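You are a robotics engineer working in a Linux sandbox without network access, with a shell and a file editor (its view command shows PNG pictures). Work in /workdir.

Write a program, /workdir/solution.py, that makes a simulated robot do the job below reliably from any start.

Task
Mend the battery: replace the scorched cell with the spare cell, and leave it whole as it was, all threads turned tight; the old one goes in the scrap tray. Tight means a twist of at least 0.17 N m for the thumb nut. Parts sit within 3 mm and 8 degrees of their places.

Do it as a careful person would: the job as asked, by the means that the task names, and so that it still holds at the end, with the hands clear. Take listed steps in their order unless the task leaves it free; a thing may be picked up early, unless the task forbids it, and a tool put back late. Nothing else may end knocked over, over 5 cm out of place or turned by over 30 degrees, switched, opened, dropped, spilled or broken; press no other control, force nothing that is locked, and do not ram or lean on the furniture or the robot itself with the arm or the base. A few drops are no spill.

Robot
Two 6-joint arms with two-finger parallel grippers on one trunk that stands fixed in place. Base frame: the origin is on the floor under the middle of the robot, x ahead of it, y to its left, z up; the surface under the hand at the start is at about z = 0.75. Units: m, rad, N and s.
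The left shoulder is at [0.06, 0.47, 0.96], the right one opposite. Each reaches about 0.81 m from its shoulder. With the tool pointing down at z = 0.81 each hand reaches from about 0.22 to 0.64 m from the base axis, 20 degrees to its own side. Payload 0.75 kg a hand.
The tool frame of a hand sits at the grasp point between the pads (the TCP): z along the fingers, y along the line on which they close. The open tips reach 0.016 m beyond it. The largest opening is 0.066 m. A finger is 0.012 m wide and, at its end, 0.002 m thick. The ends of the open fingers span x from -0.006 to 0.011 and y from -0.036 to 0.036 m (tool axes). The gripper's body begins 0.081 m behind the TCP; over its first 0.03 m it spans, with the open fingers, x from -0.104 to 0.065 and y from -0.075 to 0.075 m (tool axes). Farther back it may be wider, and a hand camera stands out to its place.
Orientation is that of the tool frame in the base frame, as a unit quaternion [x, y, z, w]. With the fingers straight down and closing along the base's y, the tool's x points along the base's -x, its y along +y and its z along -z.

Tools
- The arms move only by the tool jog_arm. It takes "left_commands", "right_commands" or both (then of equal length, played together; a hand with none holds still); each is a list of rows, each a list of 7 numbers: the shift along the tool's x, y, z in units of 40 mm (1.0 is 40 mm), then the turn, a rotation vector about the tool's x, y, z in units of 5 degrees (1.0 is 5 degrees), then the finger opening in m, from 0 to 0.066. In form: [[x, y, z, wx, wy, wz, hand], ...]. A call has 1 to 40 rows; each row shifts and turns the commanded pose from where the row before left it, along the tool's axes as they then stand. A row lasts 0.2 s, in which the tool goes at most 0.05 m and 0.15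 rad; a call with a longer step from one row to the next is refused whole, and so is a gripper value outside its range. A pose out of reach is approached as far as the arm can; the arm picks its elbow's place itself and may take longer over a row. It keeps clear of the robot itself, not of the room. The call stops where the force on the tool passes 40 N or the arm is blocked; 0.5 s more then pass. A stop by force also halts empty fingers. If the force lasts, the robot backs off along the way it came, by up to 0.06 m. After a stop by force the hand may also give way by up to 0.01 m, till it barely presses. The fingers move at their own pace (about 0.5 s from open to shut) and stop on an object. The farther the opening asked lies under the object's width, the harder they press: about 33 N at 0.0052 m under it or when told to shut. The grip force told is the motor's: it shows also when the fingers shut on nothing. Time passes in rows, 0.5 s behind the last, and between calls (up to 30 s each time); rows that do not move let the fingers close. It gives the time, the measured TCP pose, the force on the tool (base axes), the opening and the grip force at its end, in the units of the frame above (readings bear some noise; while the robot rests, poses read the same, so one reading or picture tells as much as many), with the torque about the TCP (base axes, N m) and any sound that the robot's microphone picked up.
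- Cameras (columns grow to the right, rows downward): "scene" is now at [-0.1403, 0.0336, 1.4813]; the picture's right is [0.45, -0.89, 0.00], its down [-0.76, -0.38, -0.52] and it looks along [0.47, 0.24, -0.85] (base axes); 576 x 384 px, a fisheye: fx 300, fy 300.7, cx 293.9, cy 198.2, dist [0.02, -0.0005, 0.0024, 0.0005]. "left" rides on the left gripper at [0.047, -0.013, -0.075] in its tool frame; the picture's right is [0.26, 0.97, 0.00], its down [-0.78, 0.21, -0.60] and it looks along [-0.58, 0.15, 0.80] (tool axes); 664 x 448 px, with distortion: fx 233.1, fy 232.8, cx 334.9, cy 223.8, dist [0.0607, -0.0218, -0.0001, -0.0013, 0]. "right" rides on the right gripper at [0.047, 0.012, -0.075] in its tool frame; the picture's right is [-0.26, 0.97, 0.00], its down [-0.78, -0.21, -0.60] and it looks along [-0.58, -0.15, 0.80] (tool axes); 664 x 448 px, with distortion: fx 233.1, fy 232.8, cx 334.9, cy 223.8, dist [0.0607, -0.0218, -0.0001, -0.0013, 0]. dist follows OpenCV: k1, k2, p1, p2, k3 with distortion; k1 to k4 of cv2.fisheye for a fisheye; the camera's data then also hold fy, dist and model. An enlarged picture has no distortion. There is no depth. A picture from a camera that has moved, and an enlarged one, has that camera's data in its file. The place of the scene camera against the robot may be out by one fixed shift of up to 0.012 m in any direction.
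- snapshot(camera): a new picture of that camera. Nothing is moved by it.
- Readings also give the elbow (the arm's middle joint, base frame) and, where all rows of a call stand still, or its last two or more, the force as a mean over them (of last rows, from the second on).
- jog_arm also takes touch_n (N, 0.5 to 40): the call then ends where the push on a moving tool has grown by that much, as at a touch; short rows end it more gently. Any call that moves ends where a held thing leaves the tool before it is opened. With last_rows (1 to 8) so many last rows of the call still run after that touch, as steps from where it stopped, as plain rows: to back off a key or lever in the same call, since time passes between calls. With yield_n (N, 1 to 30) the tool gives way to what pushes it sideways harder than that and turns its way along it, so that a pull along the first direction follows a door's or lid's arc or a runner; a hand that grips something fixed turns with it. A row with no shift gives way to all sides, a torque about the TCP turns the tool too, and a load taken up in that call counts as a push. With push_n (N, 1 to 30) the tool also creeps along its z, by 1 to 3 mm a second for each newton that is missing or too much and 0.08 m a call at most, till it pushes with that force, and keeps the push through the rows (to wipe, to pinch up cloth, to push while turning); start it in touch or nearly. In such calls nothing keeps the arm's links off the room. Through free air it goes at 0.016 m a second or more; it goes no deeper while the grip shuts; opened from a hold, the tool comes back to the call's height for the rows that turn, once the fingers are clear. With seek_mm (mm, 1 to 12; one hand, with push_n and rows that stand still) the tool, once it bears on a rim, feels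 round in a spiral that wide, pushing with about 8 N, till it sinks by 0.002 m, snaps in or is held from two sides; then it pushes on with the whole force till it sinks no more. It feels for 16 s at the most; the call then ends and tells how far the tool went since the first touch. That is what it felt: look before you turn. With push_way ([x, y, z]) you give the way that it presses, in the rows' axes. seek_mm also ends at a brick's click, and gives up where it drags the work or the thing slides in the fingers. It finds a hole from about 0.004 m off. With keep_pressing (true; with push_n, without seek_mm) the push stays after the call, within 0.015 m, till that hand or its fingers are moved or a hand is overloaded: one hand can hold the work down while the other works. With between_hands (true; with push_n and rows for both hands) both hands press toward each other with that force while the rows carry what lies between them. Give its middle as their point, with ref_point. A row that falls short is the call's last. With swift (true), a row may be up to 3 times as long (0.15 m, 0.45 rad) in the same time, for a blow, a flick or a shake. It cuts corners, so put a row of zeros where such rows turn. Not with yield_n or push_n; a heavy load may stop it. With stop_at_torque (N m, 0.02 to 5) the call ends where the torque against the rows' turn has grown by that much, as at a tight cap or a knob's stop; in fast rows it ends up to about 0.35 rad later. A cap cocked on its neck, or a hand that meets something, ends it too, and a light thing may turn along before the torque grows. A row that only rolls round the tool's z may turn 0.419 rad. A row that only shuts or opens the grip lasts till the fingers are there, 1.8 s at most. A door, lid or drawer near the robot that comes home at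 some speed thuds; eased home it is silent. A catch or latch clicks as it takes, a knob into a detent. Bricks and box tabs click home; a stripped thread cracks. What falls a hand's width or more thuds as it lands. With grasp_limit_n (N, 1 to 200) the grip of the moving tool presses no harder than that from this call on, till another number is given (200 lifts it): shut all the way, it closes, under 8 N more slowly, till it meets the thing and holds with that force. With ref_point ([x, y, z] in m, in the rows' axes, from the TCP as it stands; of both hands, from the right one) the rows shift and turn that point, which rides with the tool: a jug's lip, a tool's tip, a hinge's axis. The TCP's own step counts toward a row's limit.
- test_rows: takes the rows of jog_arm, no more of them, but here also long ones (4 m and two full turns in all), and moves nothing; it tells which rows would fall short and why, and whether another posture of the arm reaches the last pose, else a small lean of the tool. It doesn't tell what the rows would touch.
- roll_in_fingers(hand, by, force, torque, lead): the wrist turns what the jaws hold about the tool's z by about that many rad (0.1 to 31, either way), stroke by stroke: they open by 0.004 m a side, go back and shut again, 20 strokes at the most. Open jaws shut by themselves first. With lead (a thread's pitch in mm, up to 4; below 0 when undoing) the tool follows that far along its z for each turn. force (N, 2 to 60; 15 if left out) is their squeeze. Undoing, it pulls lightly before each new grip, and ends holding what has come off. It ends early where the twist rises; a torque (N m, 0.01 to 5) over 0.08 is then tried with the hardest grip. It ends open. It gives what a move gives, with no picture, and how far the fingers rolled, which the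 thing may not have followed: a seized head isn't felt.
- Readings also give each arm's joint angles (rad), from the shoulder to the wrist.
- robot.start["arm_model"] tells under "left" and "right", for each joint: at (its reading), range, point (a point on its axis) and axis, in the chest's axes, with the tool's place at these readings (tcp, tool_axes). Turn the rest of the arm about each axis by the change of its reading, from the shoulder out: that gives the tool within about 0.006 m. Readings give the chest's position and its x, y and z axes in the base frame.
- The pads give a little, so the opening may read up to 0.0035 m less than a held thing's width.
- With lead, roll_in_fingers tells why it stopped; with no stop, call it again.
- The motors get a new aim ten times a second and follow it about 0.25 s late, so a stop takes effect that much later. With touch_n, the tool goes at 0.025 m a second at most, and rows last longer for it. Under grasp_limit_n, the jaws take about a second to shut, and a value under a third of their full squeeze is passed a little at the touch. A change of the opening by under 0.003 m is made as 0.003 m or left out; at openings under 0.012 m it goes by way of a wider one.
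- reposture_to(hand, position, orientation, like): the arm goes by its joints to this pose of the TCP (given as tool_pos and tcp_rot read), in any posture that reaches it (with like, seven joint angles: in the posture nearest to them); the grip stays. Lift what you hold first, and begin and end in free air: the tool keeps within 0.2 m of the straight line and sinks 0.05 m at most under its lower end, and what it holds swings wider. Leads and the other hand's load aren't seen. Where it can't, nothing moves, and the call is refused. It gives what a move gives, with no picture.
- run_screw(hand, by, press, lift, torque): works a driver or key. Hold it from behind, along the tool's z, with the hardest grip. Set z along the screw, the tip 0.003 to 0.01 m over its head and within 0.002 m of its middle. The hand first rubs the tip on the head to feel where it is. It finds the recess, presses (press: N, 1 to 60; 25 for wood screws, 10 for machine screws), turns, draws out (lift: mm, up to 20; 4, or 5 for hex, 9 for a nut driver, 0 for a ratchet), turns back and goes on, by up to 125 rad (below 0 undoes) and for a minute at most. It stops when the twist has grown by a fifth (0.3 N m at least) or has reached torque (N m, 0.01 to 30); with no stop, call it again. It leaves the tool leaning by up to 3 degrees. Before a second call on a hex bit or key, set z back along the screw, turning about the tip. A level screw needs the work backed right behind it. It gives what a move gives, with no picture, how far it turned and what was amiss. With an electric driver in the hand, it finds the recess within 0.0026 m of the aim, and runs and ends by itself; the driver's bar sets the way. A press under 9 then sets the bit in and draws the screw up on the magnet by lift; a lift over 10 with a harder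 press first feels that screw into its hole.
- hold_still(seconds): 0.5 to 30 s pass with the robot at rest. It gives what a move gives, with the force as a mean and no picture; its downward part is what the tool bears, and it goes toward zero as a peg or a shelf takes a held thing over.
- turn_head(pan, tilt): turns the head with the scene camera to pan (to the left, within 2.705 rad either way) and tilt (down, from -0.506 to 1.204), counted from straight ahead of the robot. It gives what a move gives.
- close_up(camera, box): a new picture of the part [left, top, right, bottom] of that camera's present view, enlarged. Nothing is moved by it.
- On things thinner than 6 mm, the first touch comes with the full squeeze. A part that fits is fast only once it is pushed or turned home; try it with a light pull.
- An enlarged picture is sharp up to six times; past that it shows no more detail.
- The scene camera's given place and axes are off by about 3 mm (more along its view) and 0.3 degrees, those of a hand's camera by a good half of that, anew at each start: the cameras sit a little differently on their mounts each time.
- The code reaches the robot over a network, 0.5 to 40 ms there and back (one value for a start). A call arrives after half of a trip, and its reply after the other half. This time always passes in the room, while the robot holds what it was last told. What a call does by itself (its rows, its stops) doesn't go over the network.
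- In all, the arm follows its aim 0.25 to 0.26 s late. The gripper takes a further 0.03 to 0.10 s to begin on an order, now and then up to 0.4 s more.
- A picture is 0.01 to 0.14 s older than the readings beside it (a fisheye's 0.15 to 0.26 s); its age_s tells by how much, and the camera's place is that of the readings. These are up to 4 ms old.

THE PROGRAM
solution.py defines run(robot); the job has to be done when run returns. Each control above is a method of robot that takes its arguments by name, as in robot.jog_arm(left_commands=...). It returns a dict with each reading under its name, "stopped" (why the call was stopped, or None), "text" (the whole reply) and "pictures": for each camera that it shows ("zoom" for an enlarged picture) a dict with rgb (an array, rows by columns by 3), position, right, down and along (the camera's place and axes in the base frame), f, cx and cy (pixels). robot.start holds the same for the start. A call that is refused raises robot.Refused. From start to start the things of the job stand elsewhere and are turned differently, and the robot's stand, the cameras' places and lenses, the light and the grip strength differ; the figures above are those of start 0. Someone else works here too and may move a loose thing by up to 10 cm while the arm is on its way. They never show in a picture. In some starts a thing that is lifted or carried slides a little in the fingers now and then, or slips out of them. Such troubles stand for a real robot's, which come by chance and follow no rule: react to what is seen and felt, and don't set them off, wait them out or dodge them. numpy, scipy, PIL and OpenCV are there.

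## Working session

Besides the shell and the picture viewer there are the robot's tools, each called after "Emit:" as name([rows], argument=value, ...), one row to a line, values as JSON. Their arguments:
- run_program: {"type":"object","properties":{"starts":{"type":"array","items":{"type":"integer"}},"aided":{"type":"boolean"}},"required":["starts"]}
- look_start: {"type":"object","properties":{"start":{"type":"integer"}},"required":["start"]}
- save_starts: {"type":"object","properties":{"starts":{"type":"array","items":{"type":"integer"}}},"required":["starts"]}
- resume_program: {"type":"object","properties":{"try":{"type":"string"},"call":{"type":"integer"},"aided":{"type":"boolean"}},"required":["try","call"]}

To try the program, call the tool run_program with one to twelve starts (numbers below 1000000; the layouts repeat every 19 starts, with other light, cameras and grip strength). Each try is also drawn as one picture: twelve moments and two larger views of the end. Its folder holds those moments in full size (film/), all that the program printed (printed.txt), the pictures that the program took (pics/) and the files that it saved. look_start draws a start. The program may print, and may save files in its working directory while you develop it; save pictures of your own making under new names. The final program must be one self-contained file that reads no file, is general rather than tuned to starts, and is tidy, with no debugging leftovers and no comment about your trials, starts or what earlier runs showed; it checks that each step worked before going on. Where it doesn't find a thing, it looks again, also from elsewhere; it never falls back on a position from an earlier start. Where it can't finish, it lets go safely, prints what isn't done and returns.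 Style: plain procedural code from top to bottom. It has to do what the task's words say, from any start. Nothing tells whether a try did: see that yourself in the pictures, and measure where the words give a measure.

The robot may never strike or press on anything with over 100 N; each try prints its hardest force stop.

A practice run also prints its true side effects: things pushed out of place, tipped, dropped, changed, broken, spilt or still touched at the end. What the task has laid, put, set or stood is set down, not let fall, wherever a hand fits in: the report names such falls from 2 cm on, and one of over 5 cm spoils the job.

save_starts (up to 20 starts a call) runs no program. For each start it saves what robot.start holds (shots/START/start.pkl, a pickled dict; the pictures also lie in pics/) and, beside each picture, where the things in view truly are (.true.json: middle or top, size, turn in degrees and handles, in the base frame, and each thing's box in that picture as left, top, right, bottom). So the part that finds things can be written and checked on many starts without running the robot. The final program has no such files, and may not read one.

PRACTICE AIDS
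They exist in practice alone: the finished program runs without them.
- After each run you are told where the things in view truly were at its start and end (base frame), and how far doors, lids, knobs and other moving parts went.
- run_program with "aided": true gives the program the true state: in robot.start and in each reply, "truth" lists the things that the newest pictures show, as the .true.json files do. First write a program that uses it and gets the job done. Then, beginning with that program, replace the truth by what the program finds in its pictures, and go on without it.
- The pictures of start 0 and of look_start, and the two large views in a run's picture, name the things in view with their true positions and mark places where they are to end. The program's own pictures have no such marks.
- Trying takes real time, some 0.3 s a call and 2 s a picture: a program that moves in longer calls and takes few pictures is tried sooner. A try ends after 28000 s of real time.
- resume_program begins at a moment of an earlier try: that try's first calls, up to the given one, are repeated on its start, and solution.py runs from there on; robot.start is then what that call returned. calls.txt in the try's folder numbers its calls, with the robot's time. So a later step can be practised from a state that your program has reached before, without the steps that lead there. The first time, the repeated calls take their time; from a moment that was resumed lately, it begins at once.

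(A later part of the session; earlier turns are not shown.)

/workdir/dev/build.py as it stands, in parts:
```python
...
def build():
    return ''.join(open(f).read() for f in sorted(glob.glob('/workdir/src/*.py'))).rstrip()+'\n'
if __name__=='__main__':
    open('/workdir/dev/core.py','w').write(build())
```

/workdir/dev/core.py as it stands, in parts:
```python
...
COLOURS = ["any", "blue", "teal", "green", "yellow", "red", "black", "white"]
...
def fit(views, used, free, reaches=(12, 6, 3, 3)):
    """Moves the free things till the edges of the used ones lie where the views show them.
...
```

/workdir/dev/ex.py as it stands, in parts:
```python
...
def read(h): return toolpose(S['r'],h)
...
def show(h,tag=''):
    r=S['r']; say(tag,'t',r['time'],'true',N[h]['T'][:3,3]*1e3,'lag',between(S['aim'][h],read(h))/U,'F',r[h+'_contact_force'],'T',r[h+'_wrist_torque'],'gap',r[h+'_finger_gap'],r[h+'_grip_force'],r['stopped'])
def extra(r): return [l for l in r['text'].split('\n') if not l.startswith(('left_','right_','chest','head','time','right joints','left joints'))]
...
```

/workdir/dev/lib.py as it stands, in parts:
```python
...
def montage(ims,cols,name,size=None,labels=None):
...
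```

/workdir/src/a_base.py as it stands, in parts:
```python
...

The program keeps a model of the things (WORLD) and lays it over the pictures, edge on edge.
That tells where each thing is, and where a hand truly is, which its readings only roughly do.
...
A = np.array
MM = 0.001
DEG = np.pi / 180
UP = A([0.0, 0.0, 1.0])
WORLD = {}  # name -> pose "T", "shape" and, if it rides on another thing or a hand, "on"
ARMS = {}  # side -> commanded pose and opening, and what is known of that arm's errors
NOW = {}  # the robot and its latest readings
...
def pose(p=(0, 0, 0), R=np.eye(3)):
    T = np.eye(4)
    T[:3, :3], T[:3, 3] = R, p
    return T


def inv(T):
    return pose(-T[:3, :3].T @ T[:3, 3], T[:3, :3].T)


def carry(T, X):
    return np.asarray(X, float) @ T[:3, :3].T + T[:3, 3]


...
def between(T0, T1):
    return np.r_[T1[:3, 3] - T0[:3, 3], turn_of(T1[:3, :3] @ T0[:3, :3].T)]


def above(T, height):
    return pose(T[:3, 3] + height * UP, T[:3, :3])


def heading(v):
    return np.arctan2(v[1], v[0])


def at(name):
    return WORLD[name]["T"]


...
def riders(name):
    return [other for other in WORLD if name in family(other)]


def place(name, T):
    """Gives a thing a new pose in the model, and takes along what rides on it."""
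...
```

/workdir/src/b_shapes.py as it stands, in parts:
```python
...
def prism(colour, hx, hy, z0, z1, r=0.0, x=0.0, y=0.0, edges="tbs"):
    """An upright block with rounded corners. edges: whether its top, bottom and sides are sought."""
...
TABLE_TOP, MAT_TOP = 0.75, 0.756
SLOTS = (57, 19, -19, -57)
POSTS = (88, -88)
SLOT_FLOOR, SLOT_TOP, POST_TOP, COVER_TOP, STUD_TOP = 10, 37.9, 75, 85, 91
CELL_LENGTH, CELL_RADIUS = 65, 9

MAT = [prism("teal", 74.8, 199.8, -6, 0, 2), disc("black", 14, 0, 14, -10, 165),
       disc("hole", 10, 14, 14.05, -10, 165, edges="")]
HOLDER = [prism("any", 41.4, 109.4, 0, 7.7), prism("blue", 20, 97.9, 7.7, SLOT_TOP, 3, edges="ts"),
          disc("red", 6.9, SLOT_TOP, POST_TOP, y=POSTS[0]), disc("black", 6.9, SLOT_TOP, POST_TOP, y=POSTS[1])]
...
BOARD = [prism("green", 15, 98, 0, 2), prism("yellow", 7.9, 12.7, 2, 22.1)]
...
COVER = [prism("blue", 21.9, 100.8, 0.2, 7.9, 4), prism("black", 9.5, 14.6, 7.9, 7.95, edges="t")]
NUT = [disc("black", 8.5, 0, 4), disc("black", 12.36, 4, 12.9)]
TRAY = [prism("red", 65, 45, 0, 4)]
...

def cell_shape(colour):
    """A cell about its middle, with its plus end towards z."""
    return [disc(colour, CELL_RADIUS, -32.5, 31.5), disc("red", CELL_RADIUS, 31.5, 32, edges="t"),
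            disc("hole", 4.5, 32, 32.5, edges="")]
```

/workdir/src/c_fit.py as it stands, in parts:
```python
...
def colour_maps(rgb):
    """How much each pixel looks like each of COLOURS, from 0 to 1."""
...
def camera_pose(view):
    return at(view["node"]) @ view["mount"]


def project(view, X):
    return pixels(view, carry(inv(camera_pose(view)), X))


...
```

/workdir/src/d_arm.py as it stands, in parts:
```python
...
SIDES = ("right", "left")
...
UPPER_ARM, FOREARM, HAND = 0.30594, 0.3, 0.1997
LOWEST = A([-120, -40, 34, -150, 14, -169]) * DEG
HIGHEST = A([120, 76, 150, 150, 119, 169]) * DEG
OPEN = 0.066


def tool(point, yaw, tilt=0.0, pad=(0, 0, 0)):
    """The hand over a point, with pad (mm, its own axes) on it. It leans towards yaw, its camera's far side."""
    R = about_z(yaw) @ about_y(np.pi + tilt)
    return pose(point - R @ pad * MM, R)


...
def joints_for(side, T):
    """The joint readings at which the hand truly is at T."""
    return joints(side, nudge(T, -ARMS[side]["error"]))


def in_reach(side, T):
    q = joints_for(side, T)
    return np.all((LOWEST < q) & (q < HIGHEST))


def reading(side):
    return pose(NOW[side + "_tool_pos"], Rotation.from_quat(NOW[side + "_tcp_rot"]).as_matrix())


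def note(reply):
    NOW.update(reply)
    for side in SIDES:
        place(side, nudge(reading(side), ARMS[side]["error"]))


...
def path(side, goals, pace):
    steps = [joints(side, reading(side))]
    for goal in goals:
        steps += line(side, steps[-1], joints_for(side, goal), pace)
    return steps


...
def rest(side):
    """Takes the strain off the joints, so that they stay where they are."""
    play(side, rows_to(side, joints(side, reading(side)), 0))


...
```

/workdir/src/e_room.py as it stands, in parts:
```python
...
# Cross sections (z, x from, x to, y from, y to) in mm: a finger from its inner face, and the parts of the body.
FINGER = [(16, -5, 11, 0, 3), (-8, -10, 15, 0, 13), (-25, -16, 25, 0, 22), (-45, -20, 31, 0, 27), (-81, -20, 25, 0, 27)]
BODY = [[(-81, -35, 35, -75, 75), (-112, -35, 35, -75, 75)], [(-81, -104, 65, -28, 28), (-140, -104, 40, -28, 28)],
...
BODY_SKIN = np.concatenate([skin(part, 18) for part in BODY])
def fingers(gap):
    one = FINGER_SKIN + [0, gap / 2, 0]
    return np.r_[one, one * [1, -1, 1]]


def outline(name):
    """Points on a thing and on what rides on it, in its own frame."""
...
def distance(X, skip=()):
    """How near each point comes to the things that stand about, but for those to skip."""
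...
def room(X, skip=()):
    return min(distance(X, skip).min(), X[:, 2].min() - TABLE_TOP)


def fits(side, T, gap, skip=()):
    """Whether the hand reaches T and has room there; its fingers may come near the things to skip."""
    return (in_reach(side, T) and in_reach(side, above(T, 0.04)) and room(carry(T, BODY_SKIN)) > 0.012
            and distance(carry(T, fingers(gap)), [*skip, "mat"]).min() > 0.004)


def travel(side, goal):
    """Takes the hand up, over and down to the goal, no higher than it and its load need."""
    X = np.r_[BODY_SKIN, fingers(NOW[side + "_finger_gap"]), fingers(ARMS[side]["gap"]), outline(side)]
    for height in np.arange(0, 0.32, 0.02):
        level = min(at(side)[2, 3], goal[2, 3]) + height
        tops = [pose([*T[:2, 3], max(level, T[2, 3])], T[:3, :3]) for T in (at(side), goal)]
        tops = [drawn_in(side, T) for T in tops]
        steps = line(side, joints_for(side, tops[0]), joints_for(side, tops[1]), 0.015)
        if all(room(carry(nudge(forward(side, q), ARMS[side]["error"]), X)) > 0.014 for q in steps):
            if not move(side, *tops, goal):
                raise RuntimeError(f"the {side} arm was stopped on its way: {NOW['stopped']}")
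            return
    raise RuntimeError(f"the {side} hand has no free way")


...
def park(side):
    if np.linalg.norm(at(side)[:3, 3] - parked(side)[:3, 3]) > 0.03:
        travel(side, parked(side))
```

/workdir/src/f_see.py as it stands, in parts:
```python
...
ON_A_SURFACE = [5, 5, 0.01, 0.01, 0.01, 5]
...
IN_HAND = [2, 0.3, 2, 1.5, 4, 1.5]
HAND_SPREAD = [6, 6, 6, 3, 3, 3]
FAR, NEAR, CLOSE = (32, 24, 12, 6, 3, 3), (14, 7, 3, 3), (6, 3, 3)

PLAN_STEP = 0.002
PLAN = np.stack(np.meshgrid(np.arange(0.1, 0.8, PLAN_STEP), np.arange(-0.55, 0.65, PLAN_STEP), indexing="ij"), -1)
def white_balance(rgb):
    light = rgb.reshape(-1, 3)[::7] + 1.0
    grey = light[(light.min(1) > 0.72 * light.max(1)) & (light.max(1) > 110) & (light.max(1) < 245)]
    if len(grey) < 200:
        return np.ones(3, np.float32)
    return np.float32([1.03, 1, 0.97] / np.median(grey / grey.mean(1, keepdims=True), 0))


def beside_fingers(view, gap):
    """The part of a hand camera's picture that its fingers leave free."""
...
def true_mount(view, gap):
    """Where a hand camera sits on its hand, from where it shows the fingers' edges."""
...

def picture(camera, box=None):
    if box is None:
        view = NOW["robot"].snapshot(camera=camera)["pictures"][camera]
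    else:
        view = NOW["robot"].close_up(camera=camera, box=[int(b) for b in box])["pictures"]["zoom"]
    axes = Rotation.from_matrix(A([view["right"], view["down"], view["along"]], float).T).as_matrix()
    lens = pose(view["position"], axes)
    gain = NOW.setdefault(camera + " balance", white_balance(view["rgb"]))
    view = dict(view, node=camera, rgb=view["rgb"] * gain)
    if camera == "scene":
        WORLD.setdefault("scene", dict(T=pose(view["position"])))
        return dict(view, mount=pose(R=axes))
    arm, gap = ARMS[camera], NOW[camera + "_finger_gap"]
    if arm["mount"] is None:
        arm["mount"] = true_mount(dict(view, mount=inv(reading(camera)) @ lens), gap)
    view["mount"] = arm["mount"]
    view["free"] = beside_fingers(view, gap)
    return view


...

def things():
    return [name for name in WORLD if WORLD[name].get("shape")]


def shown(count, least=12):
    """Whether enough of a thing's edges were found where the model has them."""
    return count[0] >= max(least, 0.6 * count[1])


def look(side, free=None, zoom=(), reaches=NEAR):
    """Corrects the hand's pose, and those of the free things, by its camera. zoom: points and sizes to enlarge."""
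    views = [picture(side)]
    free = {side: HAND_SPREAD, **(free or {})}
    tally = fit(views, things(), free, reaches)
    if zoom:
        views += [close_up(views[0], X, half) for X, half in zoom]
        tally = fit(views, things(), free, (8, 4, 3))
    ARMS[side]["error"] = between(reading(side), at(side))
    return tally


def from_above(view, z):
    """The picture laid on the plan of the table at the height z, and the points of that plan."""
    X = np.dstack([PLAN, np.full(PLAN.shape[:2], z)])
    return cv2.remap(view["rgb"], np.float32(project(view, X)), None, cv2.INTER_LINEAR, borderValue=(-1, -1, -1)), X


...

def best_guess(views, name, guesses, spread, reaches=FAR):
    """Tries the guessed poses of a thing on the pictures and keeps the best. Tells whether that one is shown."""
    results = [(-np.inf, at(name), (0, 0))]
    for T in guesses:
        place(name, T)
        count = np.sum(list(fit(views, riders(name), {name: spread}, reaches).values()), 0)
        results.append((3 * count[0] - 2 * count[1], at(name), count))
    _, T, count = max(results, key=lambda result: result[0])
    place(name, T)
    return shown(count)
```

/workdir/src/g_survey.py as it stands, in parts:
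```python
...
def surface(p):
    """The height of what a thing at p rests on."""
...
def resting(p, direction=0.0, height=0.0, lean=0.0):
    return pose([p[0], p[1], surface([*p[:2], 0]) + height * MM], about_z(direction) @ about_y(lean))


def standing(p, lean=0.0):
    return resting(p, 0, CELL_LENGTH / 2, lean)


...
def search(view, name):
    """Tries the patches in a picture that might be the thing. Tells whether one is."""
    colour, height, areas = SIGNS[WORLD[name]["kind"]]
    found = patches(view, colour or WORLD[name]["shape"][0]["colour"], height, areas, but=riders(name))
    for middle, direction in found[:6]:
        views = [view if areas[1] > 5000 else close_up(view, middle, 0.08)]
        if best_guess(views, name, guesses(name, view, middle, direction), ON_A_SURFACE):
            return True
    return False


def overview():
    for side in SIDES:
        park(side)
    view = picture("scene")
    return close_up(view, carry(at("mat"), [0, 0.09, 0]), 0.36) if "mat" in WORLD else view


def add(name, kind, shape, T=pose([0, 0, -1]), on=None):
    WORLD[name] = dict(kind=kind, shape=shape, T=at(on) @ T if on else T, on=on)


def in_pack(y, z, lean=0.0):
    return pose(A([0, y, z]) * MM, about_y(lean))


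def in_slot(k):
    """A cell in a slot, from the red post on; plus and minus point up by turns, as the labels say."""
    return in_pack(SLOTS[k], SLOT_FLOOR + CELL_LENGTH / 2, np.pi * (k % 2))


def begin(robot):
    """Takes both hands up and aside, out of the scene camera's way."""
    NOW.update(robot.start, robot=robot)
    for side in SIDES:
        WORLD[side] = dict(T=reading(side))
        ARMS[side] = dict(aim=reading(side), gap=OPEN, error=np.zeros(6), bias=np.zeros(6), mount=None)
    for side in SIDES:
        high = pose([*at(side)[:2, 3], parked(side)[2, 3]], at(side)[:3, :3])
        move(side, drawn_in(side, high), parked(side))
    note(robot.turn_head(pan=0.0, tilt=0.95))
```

```bash
cd /workdir; python3 - <<'E'
p='src/f_see.py'; s=open(p).read()
a=s.index('def picture(camera, box=None):'); b=s.index('def things():')
s=s[:a]+'''def as_view(camera, view):
    axes = Rotation.from_matrix(A([view["right"], view["down"], view["along"]], float).T).as_matrix()
    gain = NOW.setdefault(camera + " balance", white_balance(view["rgb"]))
    view = dict(view, node=camera, rgb=view["rgb"] * gain)
    if camera == "scene":
        WORLD.setdefault("scene", dict(T=pose(view["position"])))
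        return dict(view, mount=pose(R=axes))
    arm, gap = ARMS[camera], NOW[camera + "_finger_gap"]
    if arm["mount"] is None:
        arm["mount"] = true_mount(dict(view, mount=inv(reading(camera)) @ pose(view["position"], axes)), gap)
    view["mount"] = arm["mount"]
    view["free"] = beside_fingers(view, gap)
    return view


def picture(camera):
    NOW[camera + " view"] = as_view(camera, NOW["robot"].snapshot(camera=camera)["pictures"][camera])
    return NOW[camera + " view"]


def close_up(camera, X, half):
    """An enlarged picture round the point X, of at least so many metres each way."""
    view = NOW[camera + " view"]
    height, width = view["rgb"].shape[:2]
    ways = camera_pose(view)[:3, :2].T * half
    size = np.abs(project(view, X + ways) - project(view, X - ways)).max() / 2
    size = np.clip(size, 32, height / 2 - 1) * A([width / height, 1])
    middle = np.clip(project(view, X), size, [width, height] - size)
    box = [int(b) for b in (*(middle - size), *(middle + size))]
    return as_view(camera, NOW["robot"].close_up(camera=camera, box=box)["pictures"]["zoom"])


'''+s[b:]
s=s.replace('views += [close_up(views[0], X, half) for X, half in zoom]','views += [close_up(side, X, half) for X, half in zoom]')
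s=s.replace('''    _, T, count = max(results, key=lambda result: result[0])
    place(name, T)
    return shown(count)
''','''    _, T, count = max(results, key=lambda result: result[0])
    place(name, T if shown(count) else NOWHERE)
    return shown(count)
''')
open(p,'w').write(s)
p='src/a_base.py'; s=open(p).read()
s=s.replace('''def inv(T):''','''NOWHERE = pose([0, 0, 9])


def inv(T):''')
open(p,'w').write(s)
p='src/e_room.py'; s=open(p).read()
s=s.replace("FINGER = [(16, -5, 11, 0, 3), (-8, -10, 15, 0, 13), (-25, -16, 25, 0, 22), (-45, -20, 31, 0, 27), (-81, -20, 25, 0, 27)]",
"FINGER = [(16, -3, 10, 0, 3), (-8, -10, 15, 0, 13), (-25, -16, 25, 0, 22), (-45, -20, 31, 0, 27), (-81, -20, 25, 0, 27)]")
s=s.replace('''    return (in_reach(side, T) and in_reach(side, above(T, 0.04)) and room(carry(T, BODY_SKIN)) > 0.012
            and distance(carry(T, fingers(gap)), [*skip, "mat"]).min() > 0.004)''','''    return (in_reach(side, T) and joints_for(side, above(T, 0.04))[2] > 22 * DEG
            and room(carry(T, BODY_SKIN), skip) > 0.012 and room(carry(above(T, 0.003), fingers(gap)), skip) > 0.004)''')
s=s.replace('"""Whether the hand reaches T and has room there; its fingers may come near the things to skip."""','"""Whether the hand reaches T and has room there, the things to skip aside."""')
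open(p,'w').write(s)
p='src/d_arm.py'; s=open(p).read()
s=s.replace("[-120, -40, 34, -150, 14, -169]","[-120, -40, 34, -125, 16, -169]").replace("[120, 76, 150, 150, 119, 169]","[120, 76, 150, 125, 119, 169]")
open(p,'w').write(s)

p='src/g_survey.py'; s=open(p).read()
s=s.replace('views = [view if areas[1] > 5000 else close_up(view, middle, 0.08)]','views = [view if areas[1] > 5000 else close_up(view["node"], middle, 0.07)]')
a=s.index('def overview():'); b=s.index('def in_pack(')
s=s[:a]+'''def overview():
    for side in SIDES:
        park(side)
    picture("scene")
    return close_up("scene", carry(at("mat"), [0, 0.09, 0]), 0.24)


def outlooks():
    """Pictures of the work place, each from another side."""
    yield overview()
    for side in SIDES:
        for x, y in ((-0.05, 0), (0.1, 0), (-0.05, 0.25), (0.1, 0.25)):
            point = carry(at("mat"), [x, y, 0.2])
            hands = [tool(point, yaw, tilt) for yaw in YAWS for tilt in (0, -30 * DEG)]
            T = min(hands, key=lambda T: strain(side, T))
            if fits(side, T, OPEN):
                travel(side, T)
                look(side, reaches=FAR)
                yield NOW[side + " view"]
        park(side)


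def find(name, view=None):
    WORLD[name]["on"] = None
    place(name, NOWHERE)
    if not (view and search(view, name)) and not any(search(view, name) for view in outlooks()):
        raise RuntimeError(f"the {name} was not found")


def map_free_space(view):
    """Notes for each point of the plan how far the bare mat or the bare table reaches round it."""
    rgb, X = from_above(view, MAT_TOP)
    out = (np.abs(carry(inv(at("mat")), X))[..., :2] - MAT[0]["half"][:2]).max(-1)
    mat = (colour_maps(np.maximum(rgb, 0))[..., COLOURS.index("teal")] > 0.5) & (out < 0)
    shade = rgb / np.median(rgb[(out > 0.01) & (out < 0.04)], 0)
    table = (np.ptp(shade, axis=-1) < 0.12) & (np.abs(shade.mean(-1) - 1) < 0.25) & (out > 0) & (out < 0.2)
    NOW["free"] = PLAN_STEP * sum(cv2.distanceTransform(np.uint8(bare), cv2.DIST_L2, 5) for bare in (mat, table))


def survey():
    """Checks that the loose things are where they were, and searches for those that are not."""
    view = overview()
    map_free_space(view)
    loose = [name for name in things() if not WORLD[name]["on"]]
    lost = [name for name in loose if not best_guess([view], name, [at(name)], ON_A_SURFACE, NEAR)]
    for name in lost:
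        find(name, view)


def add(name, kind, shape, on=None, T=None):
    WORLD[name] = dict(kind=kind, shape=shape, on=on, T=at(on) @ T if on else NOWHERE)


'''+s[b:]
s=s.replace('''    note(robot.turn_head(pan=0.0, tilt=0.95))
''','''

def find_all():
    add("mat", "mat", MAT)
    for pan in (0.0, 0.5, -0.5):
        note(NOW["robot"].turn_head(pan=pan, tilt=0.95))
        WORLD.pop("scene", None)
        if search(picture("scene"), "mat"):
            break
    else:
        raise RuntimeError("the mat was not found")
    view = overview()
    fit([view], ["mat"], {"mat": ON_A_SURFACE, "scene": SCENE_SPREAD})
    WORLD["surroundings"] = dict(T=at("mat"), solid=SURROUNDINGS)
    add("holder", "holder", HOLDER)
    for k, name in enumerate(CELLS):
        add(name, "cell", cell_shape("green"), "holder", in_slot(k))
    add("board", "lid", BOARD, "holder", in_pack(0, POST_TOP))
    add("cover", "cover", COVER, "board", in_pack(0, 2))
    for name, y in NUTS.items():
        add(name, "nut", NUT, "holder", in_pack(y, COVER_TOP))
    add("tray", "tray", TRAY)
    add("spare cell", "cell", cell_shape("green"))
    for name in ("holder", "tray", "spare cell"):
        find(name, view)
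    map_free_space(view)
''')
open(p,'w').write(s)
p='src/f_see.py'; s=open(p).read()
s=s.replace('HAND_SPREAD = [6, 6, 6, 3, 3, 3]\n','HAND_SPREAD = [6, 6, 6, 3, 3, 3]\nSCENE_SPREAD = [0.01, 0.01, 8, 0.2, 0.2, 0.01]\n')
open(p,'w').write(s)
p='src/b_shapes.py'; s=open(p).read()
s=s.replace('''POSTS = (88, -88)
''','''POSTS = (88, -88)
CELLS = ("first cell", "second cell", "third cell", "fourth cell")
NUTS = {"nut on the red post": POSTS[0], "nut on the black post": POSTS[1]}
''')
s=s.replace('''

def cell_shape''','''
# What the hands keep out of, seen from the mat: the leaflet beyond its end and the bench gear behind it.
SURROUNDINGS = [prism("any", 160, 250, -6, 270, x=10, y=-465), prism("any", 150, 700, -6, 90, x=350)]


def cell_shape''')
open(p,'w').write(s)
E
cat > src/h_plan.py <<'E'
# ---------------------------------------------------------------- planning how to move a thing

# Width of each kind of thing where it is held, and the opening with which the fingers go round it.
WIDTH = {"nut": 0.0245, "lid": 0.0254, "cell": 0.018}
OPENING = {"nut": 0.04, "lid": 0.042, "cell": 0.033}
PAD = (2.5, 0, 12)


def nut_hand(T, yaw, tilt):
    return tool(carry(T, [0, 0, 9.5 * MM]), yaw, tilt, PAD if tilt else (0, 0, 11))


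def hands(name, T, in_the_pack):
    """The poses of a hand that holds a thing at T, each with a label for how the thing then sits in it."""
    kind, axis = WORLD[name]["kind"], T[:3, 2]
    if kind == "nut":
        return [(tilt, nut_hand(T, yaw, tilt * DEG)) for tilt in (0, -15, -30) for yaw in YAWS]
    if kind == "lid":
        return [((yaw, tilt), T @ tool(A([0, 0, 17.5 * MM]), yaw * DEG, tilt * DEG, PAD))
                for yaw in (0, 180) for tilt in (-30, -20, -10, 0, 10, 20)]
    found = []
    for tilt in np.arange(-30 if in_the_pack else -80, 31, 10) * DEG:
        for yaw in YAWS if abs(axis[2]) > 0.7 else heading(axis) + A([0, np.pi]):
            x, _, z = axis @ tool(T[:3, 3], yaw, tilt)[:3, :3]
            point = T[:3, 3] - np.clip(8 * z, -1, 1) * 0.016 * axis
            found.append((round(np.arctan2(x, z) / (10 * DEG)) % 36, tool(point, yaw, tilt, PAD)))
    return found


def ways(name, T, in_the_pack, wanted=None):
    """For each side and hold of a thing at T, the easiest pose of the hand that has room, and its strain."""
    options = [(strain(side, H), (side, hold), H) for hold, H in hands(name, T, in_the_pack) for side in SIDES
               if wanted is None or (side, hold) in wanted]
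    found = {}
    for cost, way, H in sorted(options, key=lambda option: option[0]):
        if cost < np.inf and way not in found and fits(way[0], H, OPENING[WORLD[name]["kind"]], riders(name)):
            found[way] = (cost, H)
    return found


def spots(name, rest):
    """Free places for a thing that rests as rest(point) says: the roomiest in each 3 cm square, and their costs."""
    X, size, block = outline(name), 60, 15
    R = rest(np.zeros(2))[:3, :3]
    foot = WORLD[name]["shape"][0]["points"] @ R.T
    kernel = np.zeros((2 * size + 1,) * 2, np.uint8)
    cv2.fillConvexPoly(kernel, cv2.convexHull(np.int32(np.round(foot[:, 1::-1] / PLAN_STEP) + size)), 1)
    clear = cv2.erode(NOW["free"], kernel)
    found = []
    for i in range(0, clear.shape[0], block):
        for j in range(0, clear.shape[1], block):
            part = clear[i:i + block, j:j + block]
            T = rest(PLAN[i:i + block, j:j + block].reshape(-1, 2)[part.argmax()])
            if part.max() > 0.006:
                gap = min(part.max(), room(carry(above(T, 0.03), X), riders(name)),
                          distance(carry(T, X), riders(name) + ["mat"]).min())
                far = np.linalg.norm(T[:2, 3] - at(name)[:2, 3])
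                if gap > 0.005:
                    found.append(("mat", T, 0.015 / gap + 4 * far + (surface(T[:3, 3]) < MAT_TOP)))
    return sorted(found, key=lambda spot: spot[2])[:80]


def aside(name):
    """Places to put a thing down for a while."""
    if WORLD[name]["kind"] == "cell":
        return spots(name, standing) + spots(name, lambda p: standing(p, np.pi))
    return spots(name, lambda p: resting(p, heading(at(name)[:3, 0])))


def plan(name, goals):
    """The next leg on the easiest route to one of the goals (each what it rests on, a pose and a cost).

    Gives the side, the hand's pose on the thing, what it is to rest on, its pose there, and whether that is a goal."""
    here = ways(name, at(name), WORLD[name]["on"] == "holder")
    legs, onward = [], {}
    for base, T, extra in goals:
        for way, (cost, H) in ways(name, T, base == "holder").items():
            onward[way] = min(onward.get(way, np.inf), cost + extra)
            if way in here:
                legs.append((here[way][0] + cost + extra, way, H, base, True))
    for base, T, extra in aside(name) if not legs else ():
        there = ways(name, T, False, {*here, *onward})
        remaining = min((there[way][0] + onward[way] for way in there if way in onward), default=np.inf)
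        legs += [(here[way][0] + there[way][0] + extra + remaining, way, there[way][1], base, False)
                 for way in there if way in here and remaining < np.inf]
    if not legs:
        raise RuntimeError(f"no hand has a way to move the {name}")
    _, way, H, base, last = min(legs, key=lambda leg: leg[0])
    hold = inv(at(name)) @ here[way][1]
    return way[0], hold, base, H @ inv(hold), last


E
python3 - <<'E'
p='/workdir/src/e_room.py'; s=open(p).read()
s=s.replace('''def travel(side, goal):''','''def strain(side, T):
    """How awkward a pose is for an arm: a leaning hand, a stretched elbow, a straight or twisted wrist."""
    q = joints_for(side, T)
    if not np.all((LOWEST < q) & (q < HIGHEST)):
        return np.inf
    return (np.arccos(min(-T[2, 2], 1)) / (30 * DEG) + max(0, 55 - q[2] / DEG) / 15 + max(0, 30 - q[4] / DEG) / 15
            + (q[3] ** 2 + q[5] ** 2) / 6)


def travel(side, goal):''')
open(p,'w').write(s)
p='/workdir/src/d_arm.py'; s=open(p).read()
s=s.replace("OPEN = 0.066\n","OPEN = 0.066\nYAWS = np.arange(-180, 180, 15) * DEG\n")
open(p,'w').write(s)
E
cat > dev/dbg.py <<'E'
"""Development wrapper: logging, overlays, truth comparison, checkpoints."""
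import os, sys, pickle, time, traceback
import numpy as np, cv2
sys.path.insert(0,'/workdir/dev')
import build, types
core=types.ModuleType('core'); SRC=build.build()
open('core_used.py','w').write(SRC) if 'runs' in os.getcwd() else None
exec(compile(SRC,'core_used.py','exec'),core.__dict__)
globals().update({k:v for k,v in core.__dict__.items() if not k.startswith('__')})
np.set_printoptions(precision=2,suppress=True,linewidth=220)
U=np.repeat([MM,DEG],3)
S=dict(calls=0,pic=0,depth=0,truth={},out=None,t0=time.time())
def log(*a):
    if S['out'] is None: S['out']=open('out.txt','a')
    print('%4d %6.1f'%(S['calls'],NOW.get('time',0))+'  '*S['depth'],*a,file=S['out'],flush=True)
class Spy:
    def __init__(s,r): s.r=r; s.start=r.start; s.Refused=r.Refused
    def __getattr__(s,n):
        f=getattr(s.r,n)
        def g(**k):
            r=f(**k); S['calls']+=1
            for t in r.get('truth') or []: S['truth'][t['name']+('' if t['name'] not in('thumb nut','lithium cell') else str(round(t['centre'][1],2)))]=t
            if r.get('truth'): S['last_truth']=r['truth']
            if r.get('stopped'): log('STOPPED',n,r['stopped'])
            snd=[l for l in r['text'].split('\n') if 'sound' in l.lower() or 'heard' in l.lower()]
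            if snd: log('SOUND',snd)
            return r
        return g
def overlay(view,scale=1):
    im=cv2.resize(np.clip(view['rgb'],0,255).astype(np.uint8),None,fx=scale,fy=scale,interpolation=cv2.INTER_CUBIC)
    if 'lines' not in view: return im
    l=view['lines']; u=l['u']+l['miss'][:,None]*l['n']
    for p,f,m in zip(u,l['found'],l['miss']):
        c=(0,255,0) if f and abs(m)<1.2 else (255,160,0) if f else (255,0,255)
        cv2.circle(im,tuple(np.round(((p+0.5)*scale-0.5)*16).astype(int).tolist()),12,c,-1,cv2.LINE_AA,4)
    return im
def poses(): return {k:dict(T=v['T'].copy(),on=v.get('on')) for k,v in WORLD.items()}
def keep(views,tag=''):
    os.makedirs('ov',exist_ok=True); n=S['pic']; S['pic']+=1
    for i,v in enumerate(views):
        cv2.imwrite('ov/%03d_%d.jpg'%(n,i),overlay(v)[...,::-1],[cv2.IMWRITE_JPEG_QUALITY,88])
    vs=[dict({k:x for k,x in v.items() if k not in('lines','free')},rgb=cv2.imencode('.png',np.clip(v['rgb']+0.5,0,255).astype(np.uint8))[1]) for v in views]
    pickle.dump(dict(views=vs,world=poses(),before=S.get('before'),tag=tag,now={k:v for k,v in NOW.items() if k.startswith(('left_','right_'))},truth=S.get('last_truth')),open('ov/%03d.pkl'%n,'wb'))
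    return n
def wrap(name,before=None,after=None):
    f=getattr(core,name)
    def g(*a,**k):
        ctx=before(*a,**k) if before else None
        S['depth']+=1
        try: r=f(*a,**k)
        finally: S['depth']-=1
        if after: after(r,ctx,*a,**k)
        return r
    setattr(core,name,g); globals()[name]=g
def desc(T):
    z=T[:3,2]; return '(%.1f %.1f %.1f | z-axis az %.0f pol %.1f, x az %.1f)'%(*(T[:3,3]/MM),heading(z)/DEG,np.arccos(np.clip(z[2],-1,1))/DEG,heading(T[:3,0])/DEG)
def hdesc(side,T):
    return '(%.1f %.1f %.1f yaw %.0f lean %.0f q %s)'%(*(T[:3,3]/MM),heading(np.cross(T[:3,1],UP))/DEG,np.arcsin(np.clip(T[2,0],-1,1))/DEG,np.round(joints_for(side,T)/DEG).astype(int))
def short(n): return n.replace('nut on the ','N').replace(' post','').replace(' cell','')
def fit_after(r,ctx,views,*a,**k): S['views']=views
wrap('fit',None,fit_after)
def look_before(side,*a,**k):
    S['before']=poses(); return S['before']
def rel(W,n): return inv(W[W[n]['on']]['T'])@W[n]['T'] if W[n]['on'] else W[n]['T']
def look_after(r,ctx,side,free=None,*a,**k):
    n=keep(S['views'],side); W=poses()
    ch=' '.join('%s%s'%(short(m),between(rel(ctx,m),rel(W,m))/U) for m in (free or {}))
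    log('look#%d'%n,side,'d',between(ctx[side]['T'],at(side))/U,'err',ARMS[side]['error']/U,ch,' '.join('%s %d/%d'%(short(m),*c) for m,c in r.items() if c[1]>3))
wrap('look',look_before,look_after)
def bg_after(r,ctx,views,name,*a,**k):
    c=core.fit(views,riders(name),{name:[1e-3]*6},(3,)) if r else {}
    log('guess#%d'%keep(views,name),name,r,desc(at(name)),' '.join('%s %d/%d'%(short(m),*x) for m,x in c.items()))
wrap('best_guess',None,bg_after)
def state(side):
    return 'F %s Tz %.2f gap %.1f'%(A(NOW[side+'_contact_force']),A(NOW[side+'_wrist_torque'])@reading(side)[:3,2],NOW[side+'_finger_gap']/MM)
wrap('move',None,lambda r,c,side,*g,**k: log('move',side,len(g),'miss',between(g[-1],at(side))/U,state(side),k or ''))
wrap('travel',lambda side,g:log('travel',side,hdesc(side,g)))
wrap('grip',None,lambda r,c,side,gap: log('grip',side,gap,state(side)))
wrap('plan',lambda *a:time.process_time(),lambda r,c,name,goals: log('PLAN',name,len(goals),r[0],'from',hdesc(r[0],at(name)@r[1]),'to',r[2],hdesc(r[0],r[3]@r[1]),r[4],'cpu %.1f'%(time.process_time()-c)))
def checkpoint(tag):
    st=dict(world=poses(),kinds={k:(v.get('kind'),v['shape'][0]['colour'] if v.get('shape') else None) for k,v in WORLD.items()},arms=ARMS,calls=S['calls'],
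            now={k:v for k,v in NOW.items() if k not in('robot','pictures','text','truth')})
    pickle.dump(st,open('cp_%s.pkl'%tag,'wb')); log('CHECKPOINT',tag,'calls',S['calls']); print('checkpoint',tag,S['calls'])
def restore(path,robot=None):
    st=pickle.load(open(path,'rb')); ARMS.update(st['arms']); NOW.update(st['now']); S['calls']=st['calls']
    set_world(st['world'],st['kinds'])
    if robot: NOW['robot']=robot; note(robot.start)
def set_world(W,kinds):
    WORLD.clear()
    for k,v in W.items():
        WORLD[k]=dict(v); kind,col=kinds[k]
        if kind: WORLD[k].update(kind=kind,shape=core.cell_shape(col) if kind=='cell' else getattr(core,{'lid':'BOARD'}.get(kind,kind.upper())))
        if k=='surroundings': WORLD[k]['solid']=core.SURROUNDINGS
def load_views(path):
    d=pickle.load(open(path,'rb'))
    for v in d['views']:
        v['rgb']=cv2.imdecode(v['rgb'],1).astype(np.float32)
        if v['node']!='scene': v['free']=beside_fingers(v,d['now'][v['node']+'_finger_gap'])
    return d
def guarded(f,robot):
    try: f(Spy(robot))
    except BaseException as e:
        log(traceback.format_exc()); print('EXC',repr(e)[:300])
    log('END real %.0f cpu %.0f'%(time.time()-S['t0'],time.process_time()))
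E
cat > solution.py <<'E'
import sys; sys.path.insert(0,'/workdir/dev')
from dbg import *
import dbg
def job(robot):
    core.begin(robot); core.find_all(); checkpoint('found')
    cv2.imwrite('free.png',np.uint8(np.clip(NOW['free']/0.04,0,1)*200+(NOW['free']>0)*55)[::-1,::-1])
    for n in ('spare cell','tray','holder'): print(n,desc(at(n)))
def run(robot): guarded(job,robot)
E
python3 -c "
import sys; sys.path.insert(0,'dev'); import dbg"
```

```text
(no output)
```

Emit:
run_program(starts=[7,12,1,6])

```text
start 7: the program ran to its end; ended at 36 s after 20 calls; force stops 0; side effects: none; picture: runs/014_start7/film.png
truly, at the start (base frame, m): spare cell middle [0.549, 0.19, 0.761], turned -93.0 degrees; lithium cell middle [0.45, -0.067, 0.798], turned -90.0 degrees; contact board middle [0.45, -0.01, 0.842], turned -90.0 degrees; pack cover middle [0.45, -0.01, 0.837], turned -90.0 degrees; thumb nut middle [0.45, 0.078, 0.848], turned -90.0 degrees; thumb nut middle [0.45, -0.098, 0.848], turned -90.0 degrees; scorched cell middle [0.45, -0.029, 0.798], turned -90.0 degrees; scrap top [0.391, 0.352, 0.754], turned -121.0 degrees; battery pack holder middle [0.45, -0.01, 0.801], turned -90.0 degrees; repair board middle [0.43, 0.02, 0.76], turned -90.0 degrees; scrap tray middle [0.391, 0.352, 0.764], turned -121.0 degrees; motor power cord middle [0.613, 0.342, 0.758]; table tennis ball middle [0.687, -0.08, 0.816], turned -90.0 degrees; small plastic cup middle [0.687, -0.08, 0.774], turned -90.0 degrees; bench power switch middle [0.625, 0.55, 0.781], turned to 10.0 degrees (shut -10.0, open 10.0); yellow link wire middle [0.681, 0.006, 0.755]
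truly, at the end (base frame, m): lithium cell middle [0.45, 0.047, 0.798], turned -90.0 degrees; lithium cell middle [0.45, 0.009, 0.798], turned -90.0 degrees; spare cell middle [0.549, 0.19, 0.761], turned -93.0 degrees; lithium cell middle [0.45, -0.067, 0.798], turned -90.0 degrees; contact board middle [0.45, -0.01, 0.842], turned -90.0 degrees; pack cover middle [0.45, -0.01, 0.837], turned -90.0 degrees; thumb nut middle [0.45, 0.078, 0.848], turned -90.0 degrees; thumb nut middle [0.45, -0.098, 0.848], turned -90.0 degrees; scorched cell middle [0.45, -0.029, 0.798], turned -90.0 degrees; scrap top [0.391, 0.352, 0.754], turned -121.0 degrees; battery pack leaflet middle [0.409, -0.465, 0.883], turned -86.0 degrees; scrap tray middle [0.391, 0.352, 0.764], turned -121.0 degrees
truly, parts that move: bench power switch turns from -10 (shut) to 10 (open) degrees: 10 at the start, 10 to 10 on the way, 10 at the end
EXC RuntimeError('the tray was not found')

start 12: the program ran to its end; ended at 40 s after 32 calls; force stops 0; side effects: none; picture: runs/014_start12/film.png
truly, at the start (base frame, m): spare cell middle [0.448, 0.082, 0.761], turned -96.0 degrees; contact board middle [0.35, -0.11, 0.842], turned -90.0 degrees; pack cover middle [0.35, -0.11, 0.837], turned -90.0 degrees; thumb nut middle [0.35, -0.022, 0.848], turned -90.0 degrees; thumb nut middle [0.35, -0.198, 0.848], turned -90.0 degrees; scrap top [0.319, 0.231, 0.754], turned -57.0 degrees; battery pack holder middle [0.35, -0.11, 0.801], turned -90.0 degrees; repair board middle [0.33, -0.08, 0.76], turned -90.0 degrees; table tennis ball middle [0.587, -0.18, 0.816], turned -90.0 degrees; small plastic cup middle [0.587, -0.18, 0.774], turned -90.0 degrees; yellow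 link wire middle [0.581, -0.094, 0.755]; white return wire middle [0.588, -0.073, 0.754]; taped wire joint middle [0.541, -0.004, 0.755], turned -104.0 degrees; scrap tray middle [0.319, 0.231, 0.764], turned -57.0 degrees; barrel power plug middle [0.519, 0.047, 0.76], turned -124.0 degrees; barrel power jack middle [0.546, 0.029, 0.76], turned -124.0 degrees
truly, at the end (base frame, m): spare cell middle [0.448, 0.082, 0.761], turned -96.0 degrees; contact board middle [0.35, -0.11, 0.842], turned -90.0 degrees; pack cover middle [0.35, -0.11, 0.837], turned -90.0 degrees; thumb nut middle [0.35, -0.022, 0.848], turned -90.0 degrees; thumb nut middle [0.35, -0.198, 0.848], turned -90.0 degrees; scrap top [0.319, 0.231, 0.754], turned -57.0 degrees; motor power cord middle [0.513, 0.242, 0.758]; scrap tray middle [0.319, 0.231, 0.764], turned -57.0 degrees; barrel power plug middle [0.519, 0.047, 0.76], turned -124.0 degrees; barrel power jack middle [0.546, 0.029, 0.76], turned -124.0 degrees; spare wire connector middle [0.543, 0.011, 0.753], turned -149.0 degrees; red spare wire middle [0.58, 0.034, 0.76]; orange extension wire middle [0.584, 0.033, 0.76]; brown extension wire middle [0.585, 0.031, 0.76]; taped wire joint middle [0.541, -0.004, 0.755], turned -104.0 degrees; wire coupler middle [0.644, 0.048, 0.753], turned -173.0 degrees
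truly, parts that move: bench power switch turns from -10 (shut) to 10 (open) degrees: 10 at the start, 10 to 10 on the way, 10 at the end
checkpoint found 32
spare cell (448.5 80.2 759.0 | z-axis az -7 pol 90.0, x az 43.9)
tray (313.6 230.6 750.0 | z-axis az -112 pol 0.0, x az 123.3)
holder (349.4 -111.8 756.0 | z-axis az 148 pol 0.0, x az 0.1)

start 1: the program ran to its end; ended at 13 s after 11 calls; force stops 0; side effects: none; picture: runs/014_start1/film.png
truly, at the start (base frame, m): spare cell middle [0.27, -0.058, 0.788], turned -102.0 degrees; contact board middle [0.35, -0.06, 0.842], turned -90.0 degrees; pack cover middle [0.35, -0.06, 0.837], turned -90.0 degrees; thumb nut middle [0.35, 0.028, 0.848], turned -90.0 degrees; thumb nut middle [0.35, -0.148, 0.848], turned -90.0 degrees; scrap top [0.348, 0.28, 0.754], turned -78.0 degrees; scrap tray middle [0.348, 0.28, 0.764], turned -78.0 degrees; repair board middle [0.33, -0.03, 0.76], turned -90.0 degrees; battery pack holder middle [0.35, -0.06, 0.801], turned -90.0 degrees; barrel power plug middle [0.52, 0.097, 0.761], turned -124.0 degrees; barrel power jack middle [0.546, 0.079, 0.76], turned -124.0 degrees; taped wire joint middle [0.541, 0.046, 0.755], turned -104.0 degrees; motor power cord middle [0.513, 0.292, 0.758]; red spare wire middle [0.58, 0.084, 0.759]; orange extension wire middle [0.584, 0.083, 0.76]; brown extension wire middle [0.585, 0.081, 0.76]
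truly, at the end (base frame, m): lithium cell middle [0.35, -0.003, 0.798], turned -90.0 degrees; lithium cell middle [0.35, -0.041, 0.798], turned -90.0 degrees; spare cell middle [0.27, -0.058, 0.788], turned -102.0 degrees; lithium cell middle [0.35, -0.117, 0.798], turned -90.0 degrees; contact board middle [0.35, -0.06, 0.842], turned -90.0 degrees; pack cover middle [0.35, -0.06, 0.837], turned -90.0 degrees; thumb nut middle [0.35, 0.028, 0.848], turned -90.0 degrees; thumb nut middle [0.35, -0.148, 0.848], turned -90.0 degrees; scorched cell middle [0.35, -0.079, 0.798], turned -90.0 degrees; scrap top [0.348, 0.28, 0.754], turned -78.0 degrees; battery pack holder middle [0.35, -0.06, 0.801], turned -90.0 degrees; repair board middle [0.33, -0.03, 0.76], turned -90.0 degrees; barrel power plug middle [0.52, 0.097, 0.761], turned -124.0 degrees; taped wire joint middle [0.541, 0.046, 0.755], turned -104.0 degrees; scrap tray middle [0.348, 0.28, 0.764], turned -78.0 degrees; table tennis ball middle [0.587, -0.13, 0.816], turned -90.0 degrees
truly, parts that move: bench power switch turns from -10 (shut) to 10 (open) degrees: 10 at the start, 10 to 10 on the way, 10 at the end
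checkpoint found 11
spare cell (261.2 -57.3 788.5 | z-axis az -140 pol 0.0, x az -0.0)
tray (337.4 284.8 750.0 | z-axis az 169 pol 0.0, x az 102.5)
holder (342.1 -59.0 756.0 | z-axis az -175 pol 0.0, x az -0.1)

start 6: the program ran to its end; ended at 12 s after 11 calls; force stops 0; side effects: none; picture: runs/014_start6/film.png
truly, at the start (base frame, m): spare cell middle [0.419, -0.296, 0.782], turned -159.0 degrees; contact board middle [0.35, -0.16, 0.842], turned -90.0 degrees; pack cover middle [0.35, -0.16, 0.837], turned -90.0 degrees; thumb nut middle [0.35, -0.072, 0.848], turned -90.0 degrees; thumb nut middle [0.35, -0.248, 0.848], turned -90.0 degrees; scrap top [0.331, 0.215, 0.754], turned -77.0 degrees; repair board middle [0.33, -0.13, 0.76], turned -90.0 degrees; battery pack holder middle [0.35, -0.16, 0.801], turned -90.0 degrees; barrel power plug middle [0.52, -0.003, 0.761], turned -124.0 degrees; scrap tray middle [0.331, 0.215, 0.764], turned -77.0 degrees; barrel power jack middle [0.546, -0.021, 0.76], turned -124.0 degrees; spare wire connector middle [0.543, -0.039, 0.753], turned -149.0 degrees; taped wire joint middle [0.541, -0.054, 0.755], turned -104.0 degrees; red spare wire middle [0.58, -0.016, 0.759]; battery pack leaflet middle [0.312, -0.584, 0.883], turned -83.0 degrees; orange extension wire middle [0.584, -0.017, 0.76]
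truly, at the end (base frame, m): lithium cell middle [0.35, -0.103, 0.798], turned -90.0 degrees; lithium cell middle [0.35, -0.141, 0.798], turned -90.0 degrees; spare cell middle [0.419, -0.296, 0.782], turned -159.0 degrees; lithium cell middle [0.35, -0.217, 0.798], turned -90.0 degrees; contact board middle [0.35, -0.16, 0.842], turned -90.0 degrees; pack cover middle [0.35, -0.16, 0.837], turned -90.0 degrees; thumb nut middle [0.35, -0.072, 0.848], turned -90.0 degrees; thumb nut middle [0.35, -0.248, 0.848], turned -90.0 degrees; scorched cell middle [0.35, -0.179, 0.798], turned -90.0 degrees; scrap top [0.331, 0.215, 0.754], turned -77.0 degrees; battery pack holder middle [0.35, -0.16, 0.801], turned -90.0 degrees; repair board middle [0.33, -0.13, 0.76], turned -90.0 degrees; barrel power plug middle [0.52, -0.003, 0.761], turned -124.0 degrees; taped wire joint middle [0.541, -0.054, 0.755], turned -104.0 degrees; barrel power jack middle [0.546, -0.021, 0.76], turned -124.0 degrees; table tennis ball middle [0.587, -0.23, 0.816], turned -90.0 degrees
checkpoint found 11
spare cell (409.0 -300.2 782.5 | z-axis az -120 pol 0.0, x az 4.4)
tray (320.3 214.5 750.0 | z-axis az -173 pol 0.0, x az 102.3)
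holder (341.2 -164.4 756.0 | z-axis az 173 pol 0.0, x az -0.1)
```

```bash
cd /workdir; cut -c1-230 runs/014_start12/out.txt | grep -v " move "; cut -c1-200 runs/014_start7/out.txt | grep -v " move " | head -20; cat > dev/ov.py <<'E'
import sys,glob,cv2; sys.path.insert(0,'/workdir/dev'); import lib
# usage: ov.py run cols w n[_i] ...
run,cols,w=sys.argv[1],int(sys.argv[2]),int(sys.argv[3]); F=[]
for a in sys.argv[4:]:
    r=run
    if ':' in a: r,a=a.split(':')
    n,_,i=a.partition('_'); F+=sorted(glob.glob('/workdir/runs/%s/ov/%03d_%s.jpg'%(r,int(n),i or '*')))
lib.montage([cv2.imread(f)[...,::-1] for f in F],cols,'/workdir/pics/m.png',size=(w,int(w*448/664)),labels=[f.split('/')[-3][4:]+' '+f.split('/')[-1][:-4] for f in F])
E
python3 dev/ov.py 014_start12 3 576 0 1 2 3 014_start1:2 014_start7:1; python3 - <<'E'
import cv2,sys; sys.path.insert(0,'/workdir/dev'); import lib
lib.montage([cv2.imread(f'/workdir/runs/014_start{k}/free.png') for k in (1,6)],2,'/workdir/pics/m2.png')
E
```

```text
   4    7.6 guess#0 mat True (329.3 -81.5 756.0 | z-axis az 27 pol 0.0, x az 0.1) mat 280/347
   6    7.6 guess#1 holder True (349.4 -111.8 756.0 | z-axis az 148 pol 0.0, x az 0.1) holder 476/625 first 4/10 second 5/8 third 0/10 fourth 4/8 board 14/44 cover 68/88 Nred 43/43 Nblack 58/59
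   6    7.6 guess#2 tray False (0.0 0.0 9000.0 | z-axis az -60 pol 0.0, x az 0.0) 
   8    7.6 guess#3 tray False (0.0 0.0 9000.0 | z-axis az 174 pol 0.0, x az -0.0) 
   8    7.6 travel right (279.2 -82.3 956.0 yaw 60 lean -0 q [61 30 73  0 77  1])
  10   12.1 look#4 right d [ 1.57 -2.17  1.95 -1.13 -1.19  1.56] err [ 1.57 -2.17  1.95 -1.13 -1.19  1.56]  mat 179/191 holder 308/520 board 37/84 cover 73/82 Nred 54/55 Nblack 52/53
  10   12.1 guess#5 tray True (313.6 230.6 750.0 | z-axis az -112 pol 0.0, x az 123.3) tray 57/61
  11   12.1 guess#6 spare cell False (0.0 0.0 9000.0 | z-axis az 56 pol 0.0, x az -0.0) 
  11   12.1 travel right (256.6 -332.3 1090.0 yaw 35 lean -0 q [ 34 -11  96   2  96   1])
  15   16.2 guess#7 spare cell False (0.0 0.0 9000.0 | z-axis az -94 pol 0.0, x az 0.0) 
  15   16.2 travel right (279.2 -82.3 956.0 yaw 60 lean -0 q [60 30 74  2 76  1])
  17   20.1 look#8 right d [-0.17 -0.02 -0.45  0.02  0.04  0.02] err [ 1.4  -2.19  1.5  -1.11 -1.15  1.58]  mat 192/201 holder 283/521 board 40/85 cover 68/79 Nred 53/55 Nblack 49/53 tray 57/62
  18   20.1 guess#9 spare cell False (0.0 0.0 9000.0 | z-axis az -139 pol 0.0, x az 0.0) 
  18   20.1 travel right (429.2 -81.6 956.0 yaw 45 lean -30 q [47 30 79 -1 41  4])
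  20   23.0 look#10 right d [-2.47  5.54  1.17 -1.35  0.45 -0.31] err [-1.08  3.35  2.67 -2.45 -0.68  1.3 ]  mat 42/42 tray 56/62
  21   23.0 guess#11 spare cell False (0.0 0.0 9000.0 | z-axis az -153 pol 0.0, x az 0.0) 
  21   23.0 travel right (256.6 -332.3 1090.0 yaw 35 lean -0 q [ 32 -12  97   2  94  -1])
  22   27.3 travel left (279.2 -82.3 956.0 yaw -75 lean -30 q [-67  41  61  -5  49  10])
  24   32.1 look#12 left d [ 2.35  0.58  0.28 -1.05  2.89  3.21] err [ 2.35  0.58  0.28 -1.05  2.89  3.21]  mat 97/111 holder 252/415 third 0/4 board 58/108 cover 83/95 Nred 53/53 Nblack 63/65
  25   32.1 guess#13 spare cell False (0.0 0.0 9000.0 | z-axis az -147 pol 0.0, x az 0.0) 
  25   32.1 travel left (278.1 167.7 956.0 yaw -60 lean -0 q [-56  16  93   3  70   6])
  27   35.9 look#14 left d [-4.22 -2.14 -2.43 -0.27 -1.17  0.58] err [-1.88 -1.56 -2.15 -1.36  1.72  3.77]  mat 192/193 holder 108/171 board 29/38 cover 68/74 Nred 59/60 Nblack 74/76 tray 31/94
  28   35.9 guess#15 spare cell False (0.0 0.0 9000.0 | z-axis az -101 pol 0.0, x az 0.0) 
  29   35.9 guess#16 spare cell False (0.0 0.0 9000.0 | z-axis az 1 pol 0.0, x az -0.0) 
  29   35.9 travel left (428.1 168.4 956.0 yaw -30 lean -0 q [-40  36  64   2  80  -7])
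  31   39.2 look#17 left d [-0.22  3.11 -0.63 -0.83  0.01 -0.09] err [-2.1   1.54 -2.78 -2.19  1.75  3.67]  mat 69/82 holder 102/131 cover 14/14 Nred 24/29 tray 11/23
  32   39.2 guess#18 spare cell True (448.5 80.2 759.0 | z-axis az -7 pol 90.0, x az 43.9) spare 65/88
  32   39.2 CHECKPOINT found calls 32
  32   39.2 END real 96 cpu 5
   4    7.9 guess#0 mat True (430.0 23.9 756.0 | z-axis az -175 pol 0.0, x az -0.8) mat 261/314
   6    7.9 guess#1 holder True (442.6 -8.9 756.0 | z-axis az -177 pol 0.0, x az -0.4) holder 452/640 first 14/17 second 12/14 third 0/16 fourth 9/15 board 3/34 cover 67/87 Nred 59/59 Nblack 59/59
   6    7.9 guess#2 tray False (0.0 0.0 9000.0 | z-axis az 89 pol 0.0, x az -0.0) 
   8    7.9 guess#3 tray False (0.0 0.0 9000.0 | z-axis az 118 pol 0.0, x az -0.0) 
   8    7.9 travel right (371.6 21.2 956.0 yaw 60 lean -30 q [57 38 65  2 46 -4])
  10   13.8 look#4 right d [-2.6  -5.36 -5.33 -2.65  0.37  0.47] err [-2.6  -5.36 -5.33 -2.65  0.37  0.47]  mat 115/152 holder 276/365 first 4/7 second 3/6 third 0/9 board 46/97 cover 67/75 Nred 42/60
  10   13.8 travel right (256.6 -332.3 1090.0 yaw 35 lean -0 q [ 34 -11  95   2  95   0])
  11   19.1 travel left (371.6 21.2 956.0 yaw -60 lean -30 q [-54  32  76  -4  43   8])
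  13   23.3 look#5 left d [-5.21  3.56  2.08 -1.25  0.66 -1.14] err [-5.21  3.56  2.08 -1.25  0.66 -1.14]  mat 53/80 holder 417/533 first 0/7 second 3/6 third 0/7 fourth 6/7 board 30/70 cover 83/95 Nr
  13   23.3 travel left (521.6 20.3 956.0 yaw -45 lean -30 q [-45  56  36   2  59  -1])
  15   26.2 look#6 left d [ 1.11 -0.36 -3.24 -0.31  0.62 -0.81] err [-4.1   3.2  -1.15 -1.56  1.29 -1.94]  mat 35/35 holder 4/13 cover 16/17 Nblack 42/42
  15   26.2 travel left (373.1 271.2 956.0 yaw -30 lean -0 q [-34  17  91   2  71  -6])
  17   29.9 look#7 left d [-1.81 -2.74 -0.45 -0.95  0.03  0.26] err [-5.91  0.47 -1.6  -2.51  1.3  -1.69]  mat 172/187 holder 1/5
  17   29.9 guess#8 tray False (0.0 0.0 9000.0 | z-axis az 4 pol 0.0, x az 0.0) 
  17   29.9 travel left (523.1 270.3 956.0 yaw -30 lean -0 q [-24  43  51   3  85   4])
  19   32.4 look#9 left d [-0.62  2.1  -1.14 -0.46 -0.14 -0.01] err [-6.52  2.57 -2.74 -2.96  1.15 -1.71]  mat 78/83 holder 111/142 cover 12/12 Nred 36/42
  19   32.4 travel left (256.6 332.3 1090.0 yaw -35 lean -0 q [-37  -9  93   3  97  -3])
  20   36.4 Traceback (most recent call last):
  File "/workdir/dev/dbg.py", line 101, in guarded
    try: f(Spy(robot))
```

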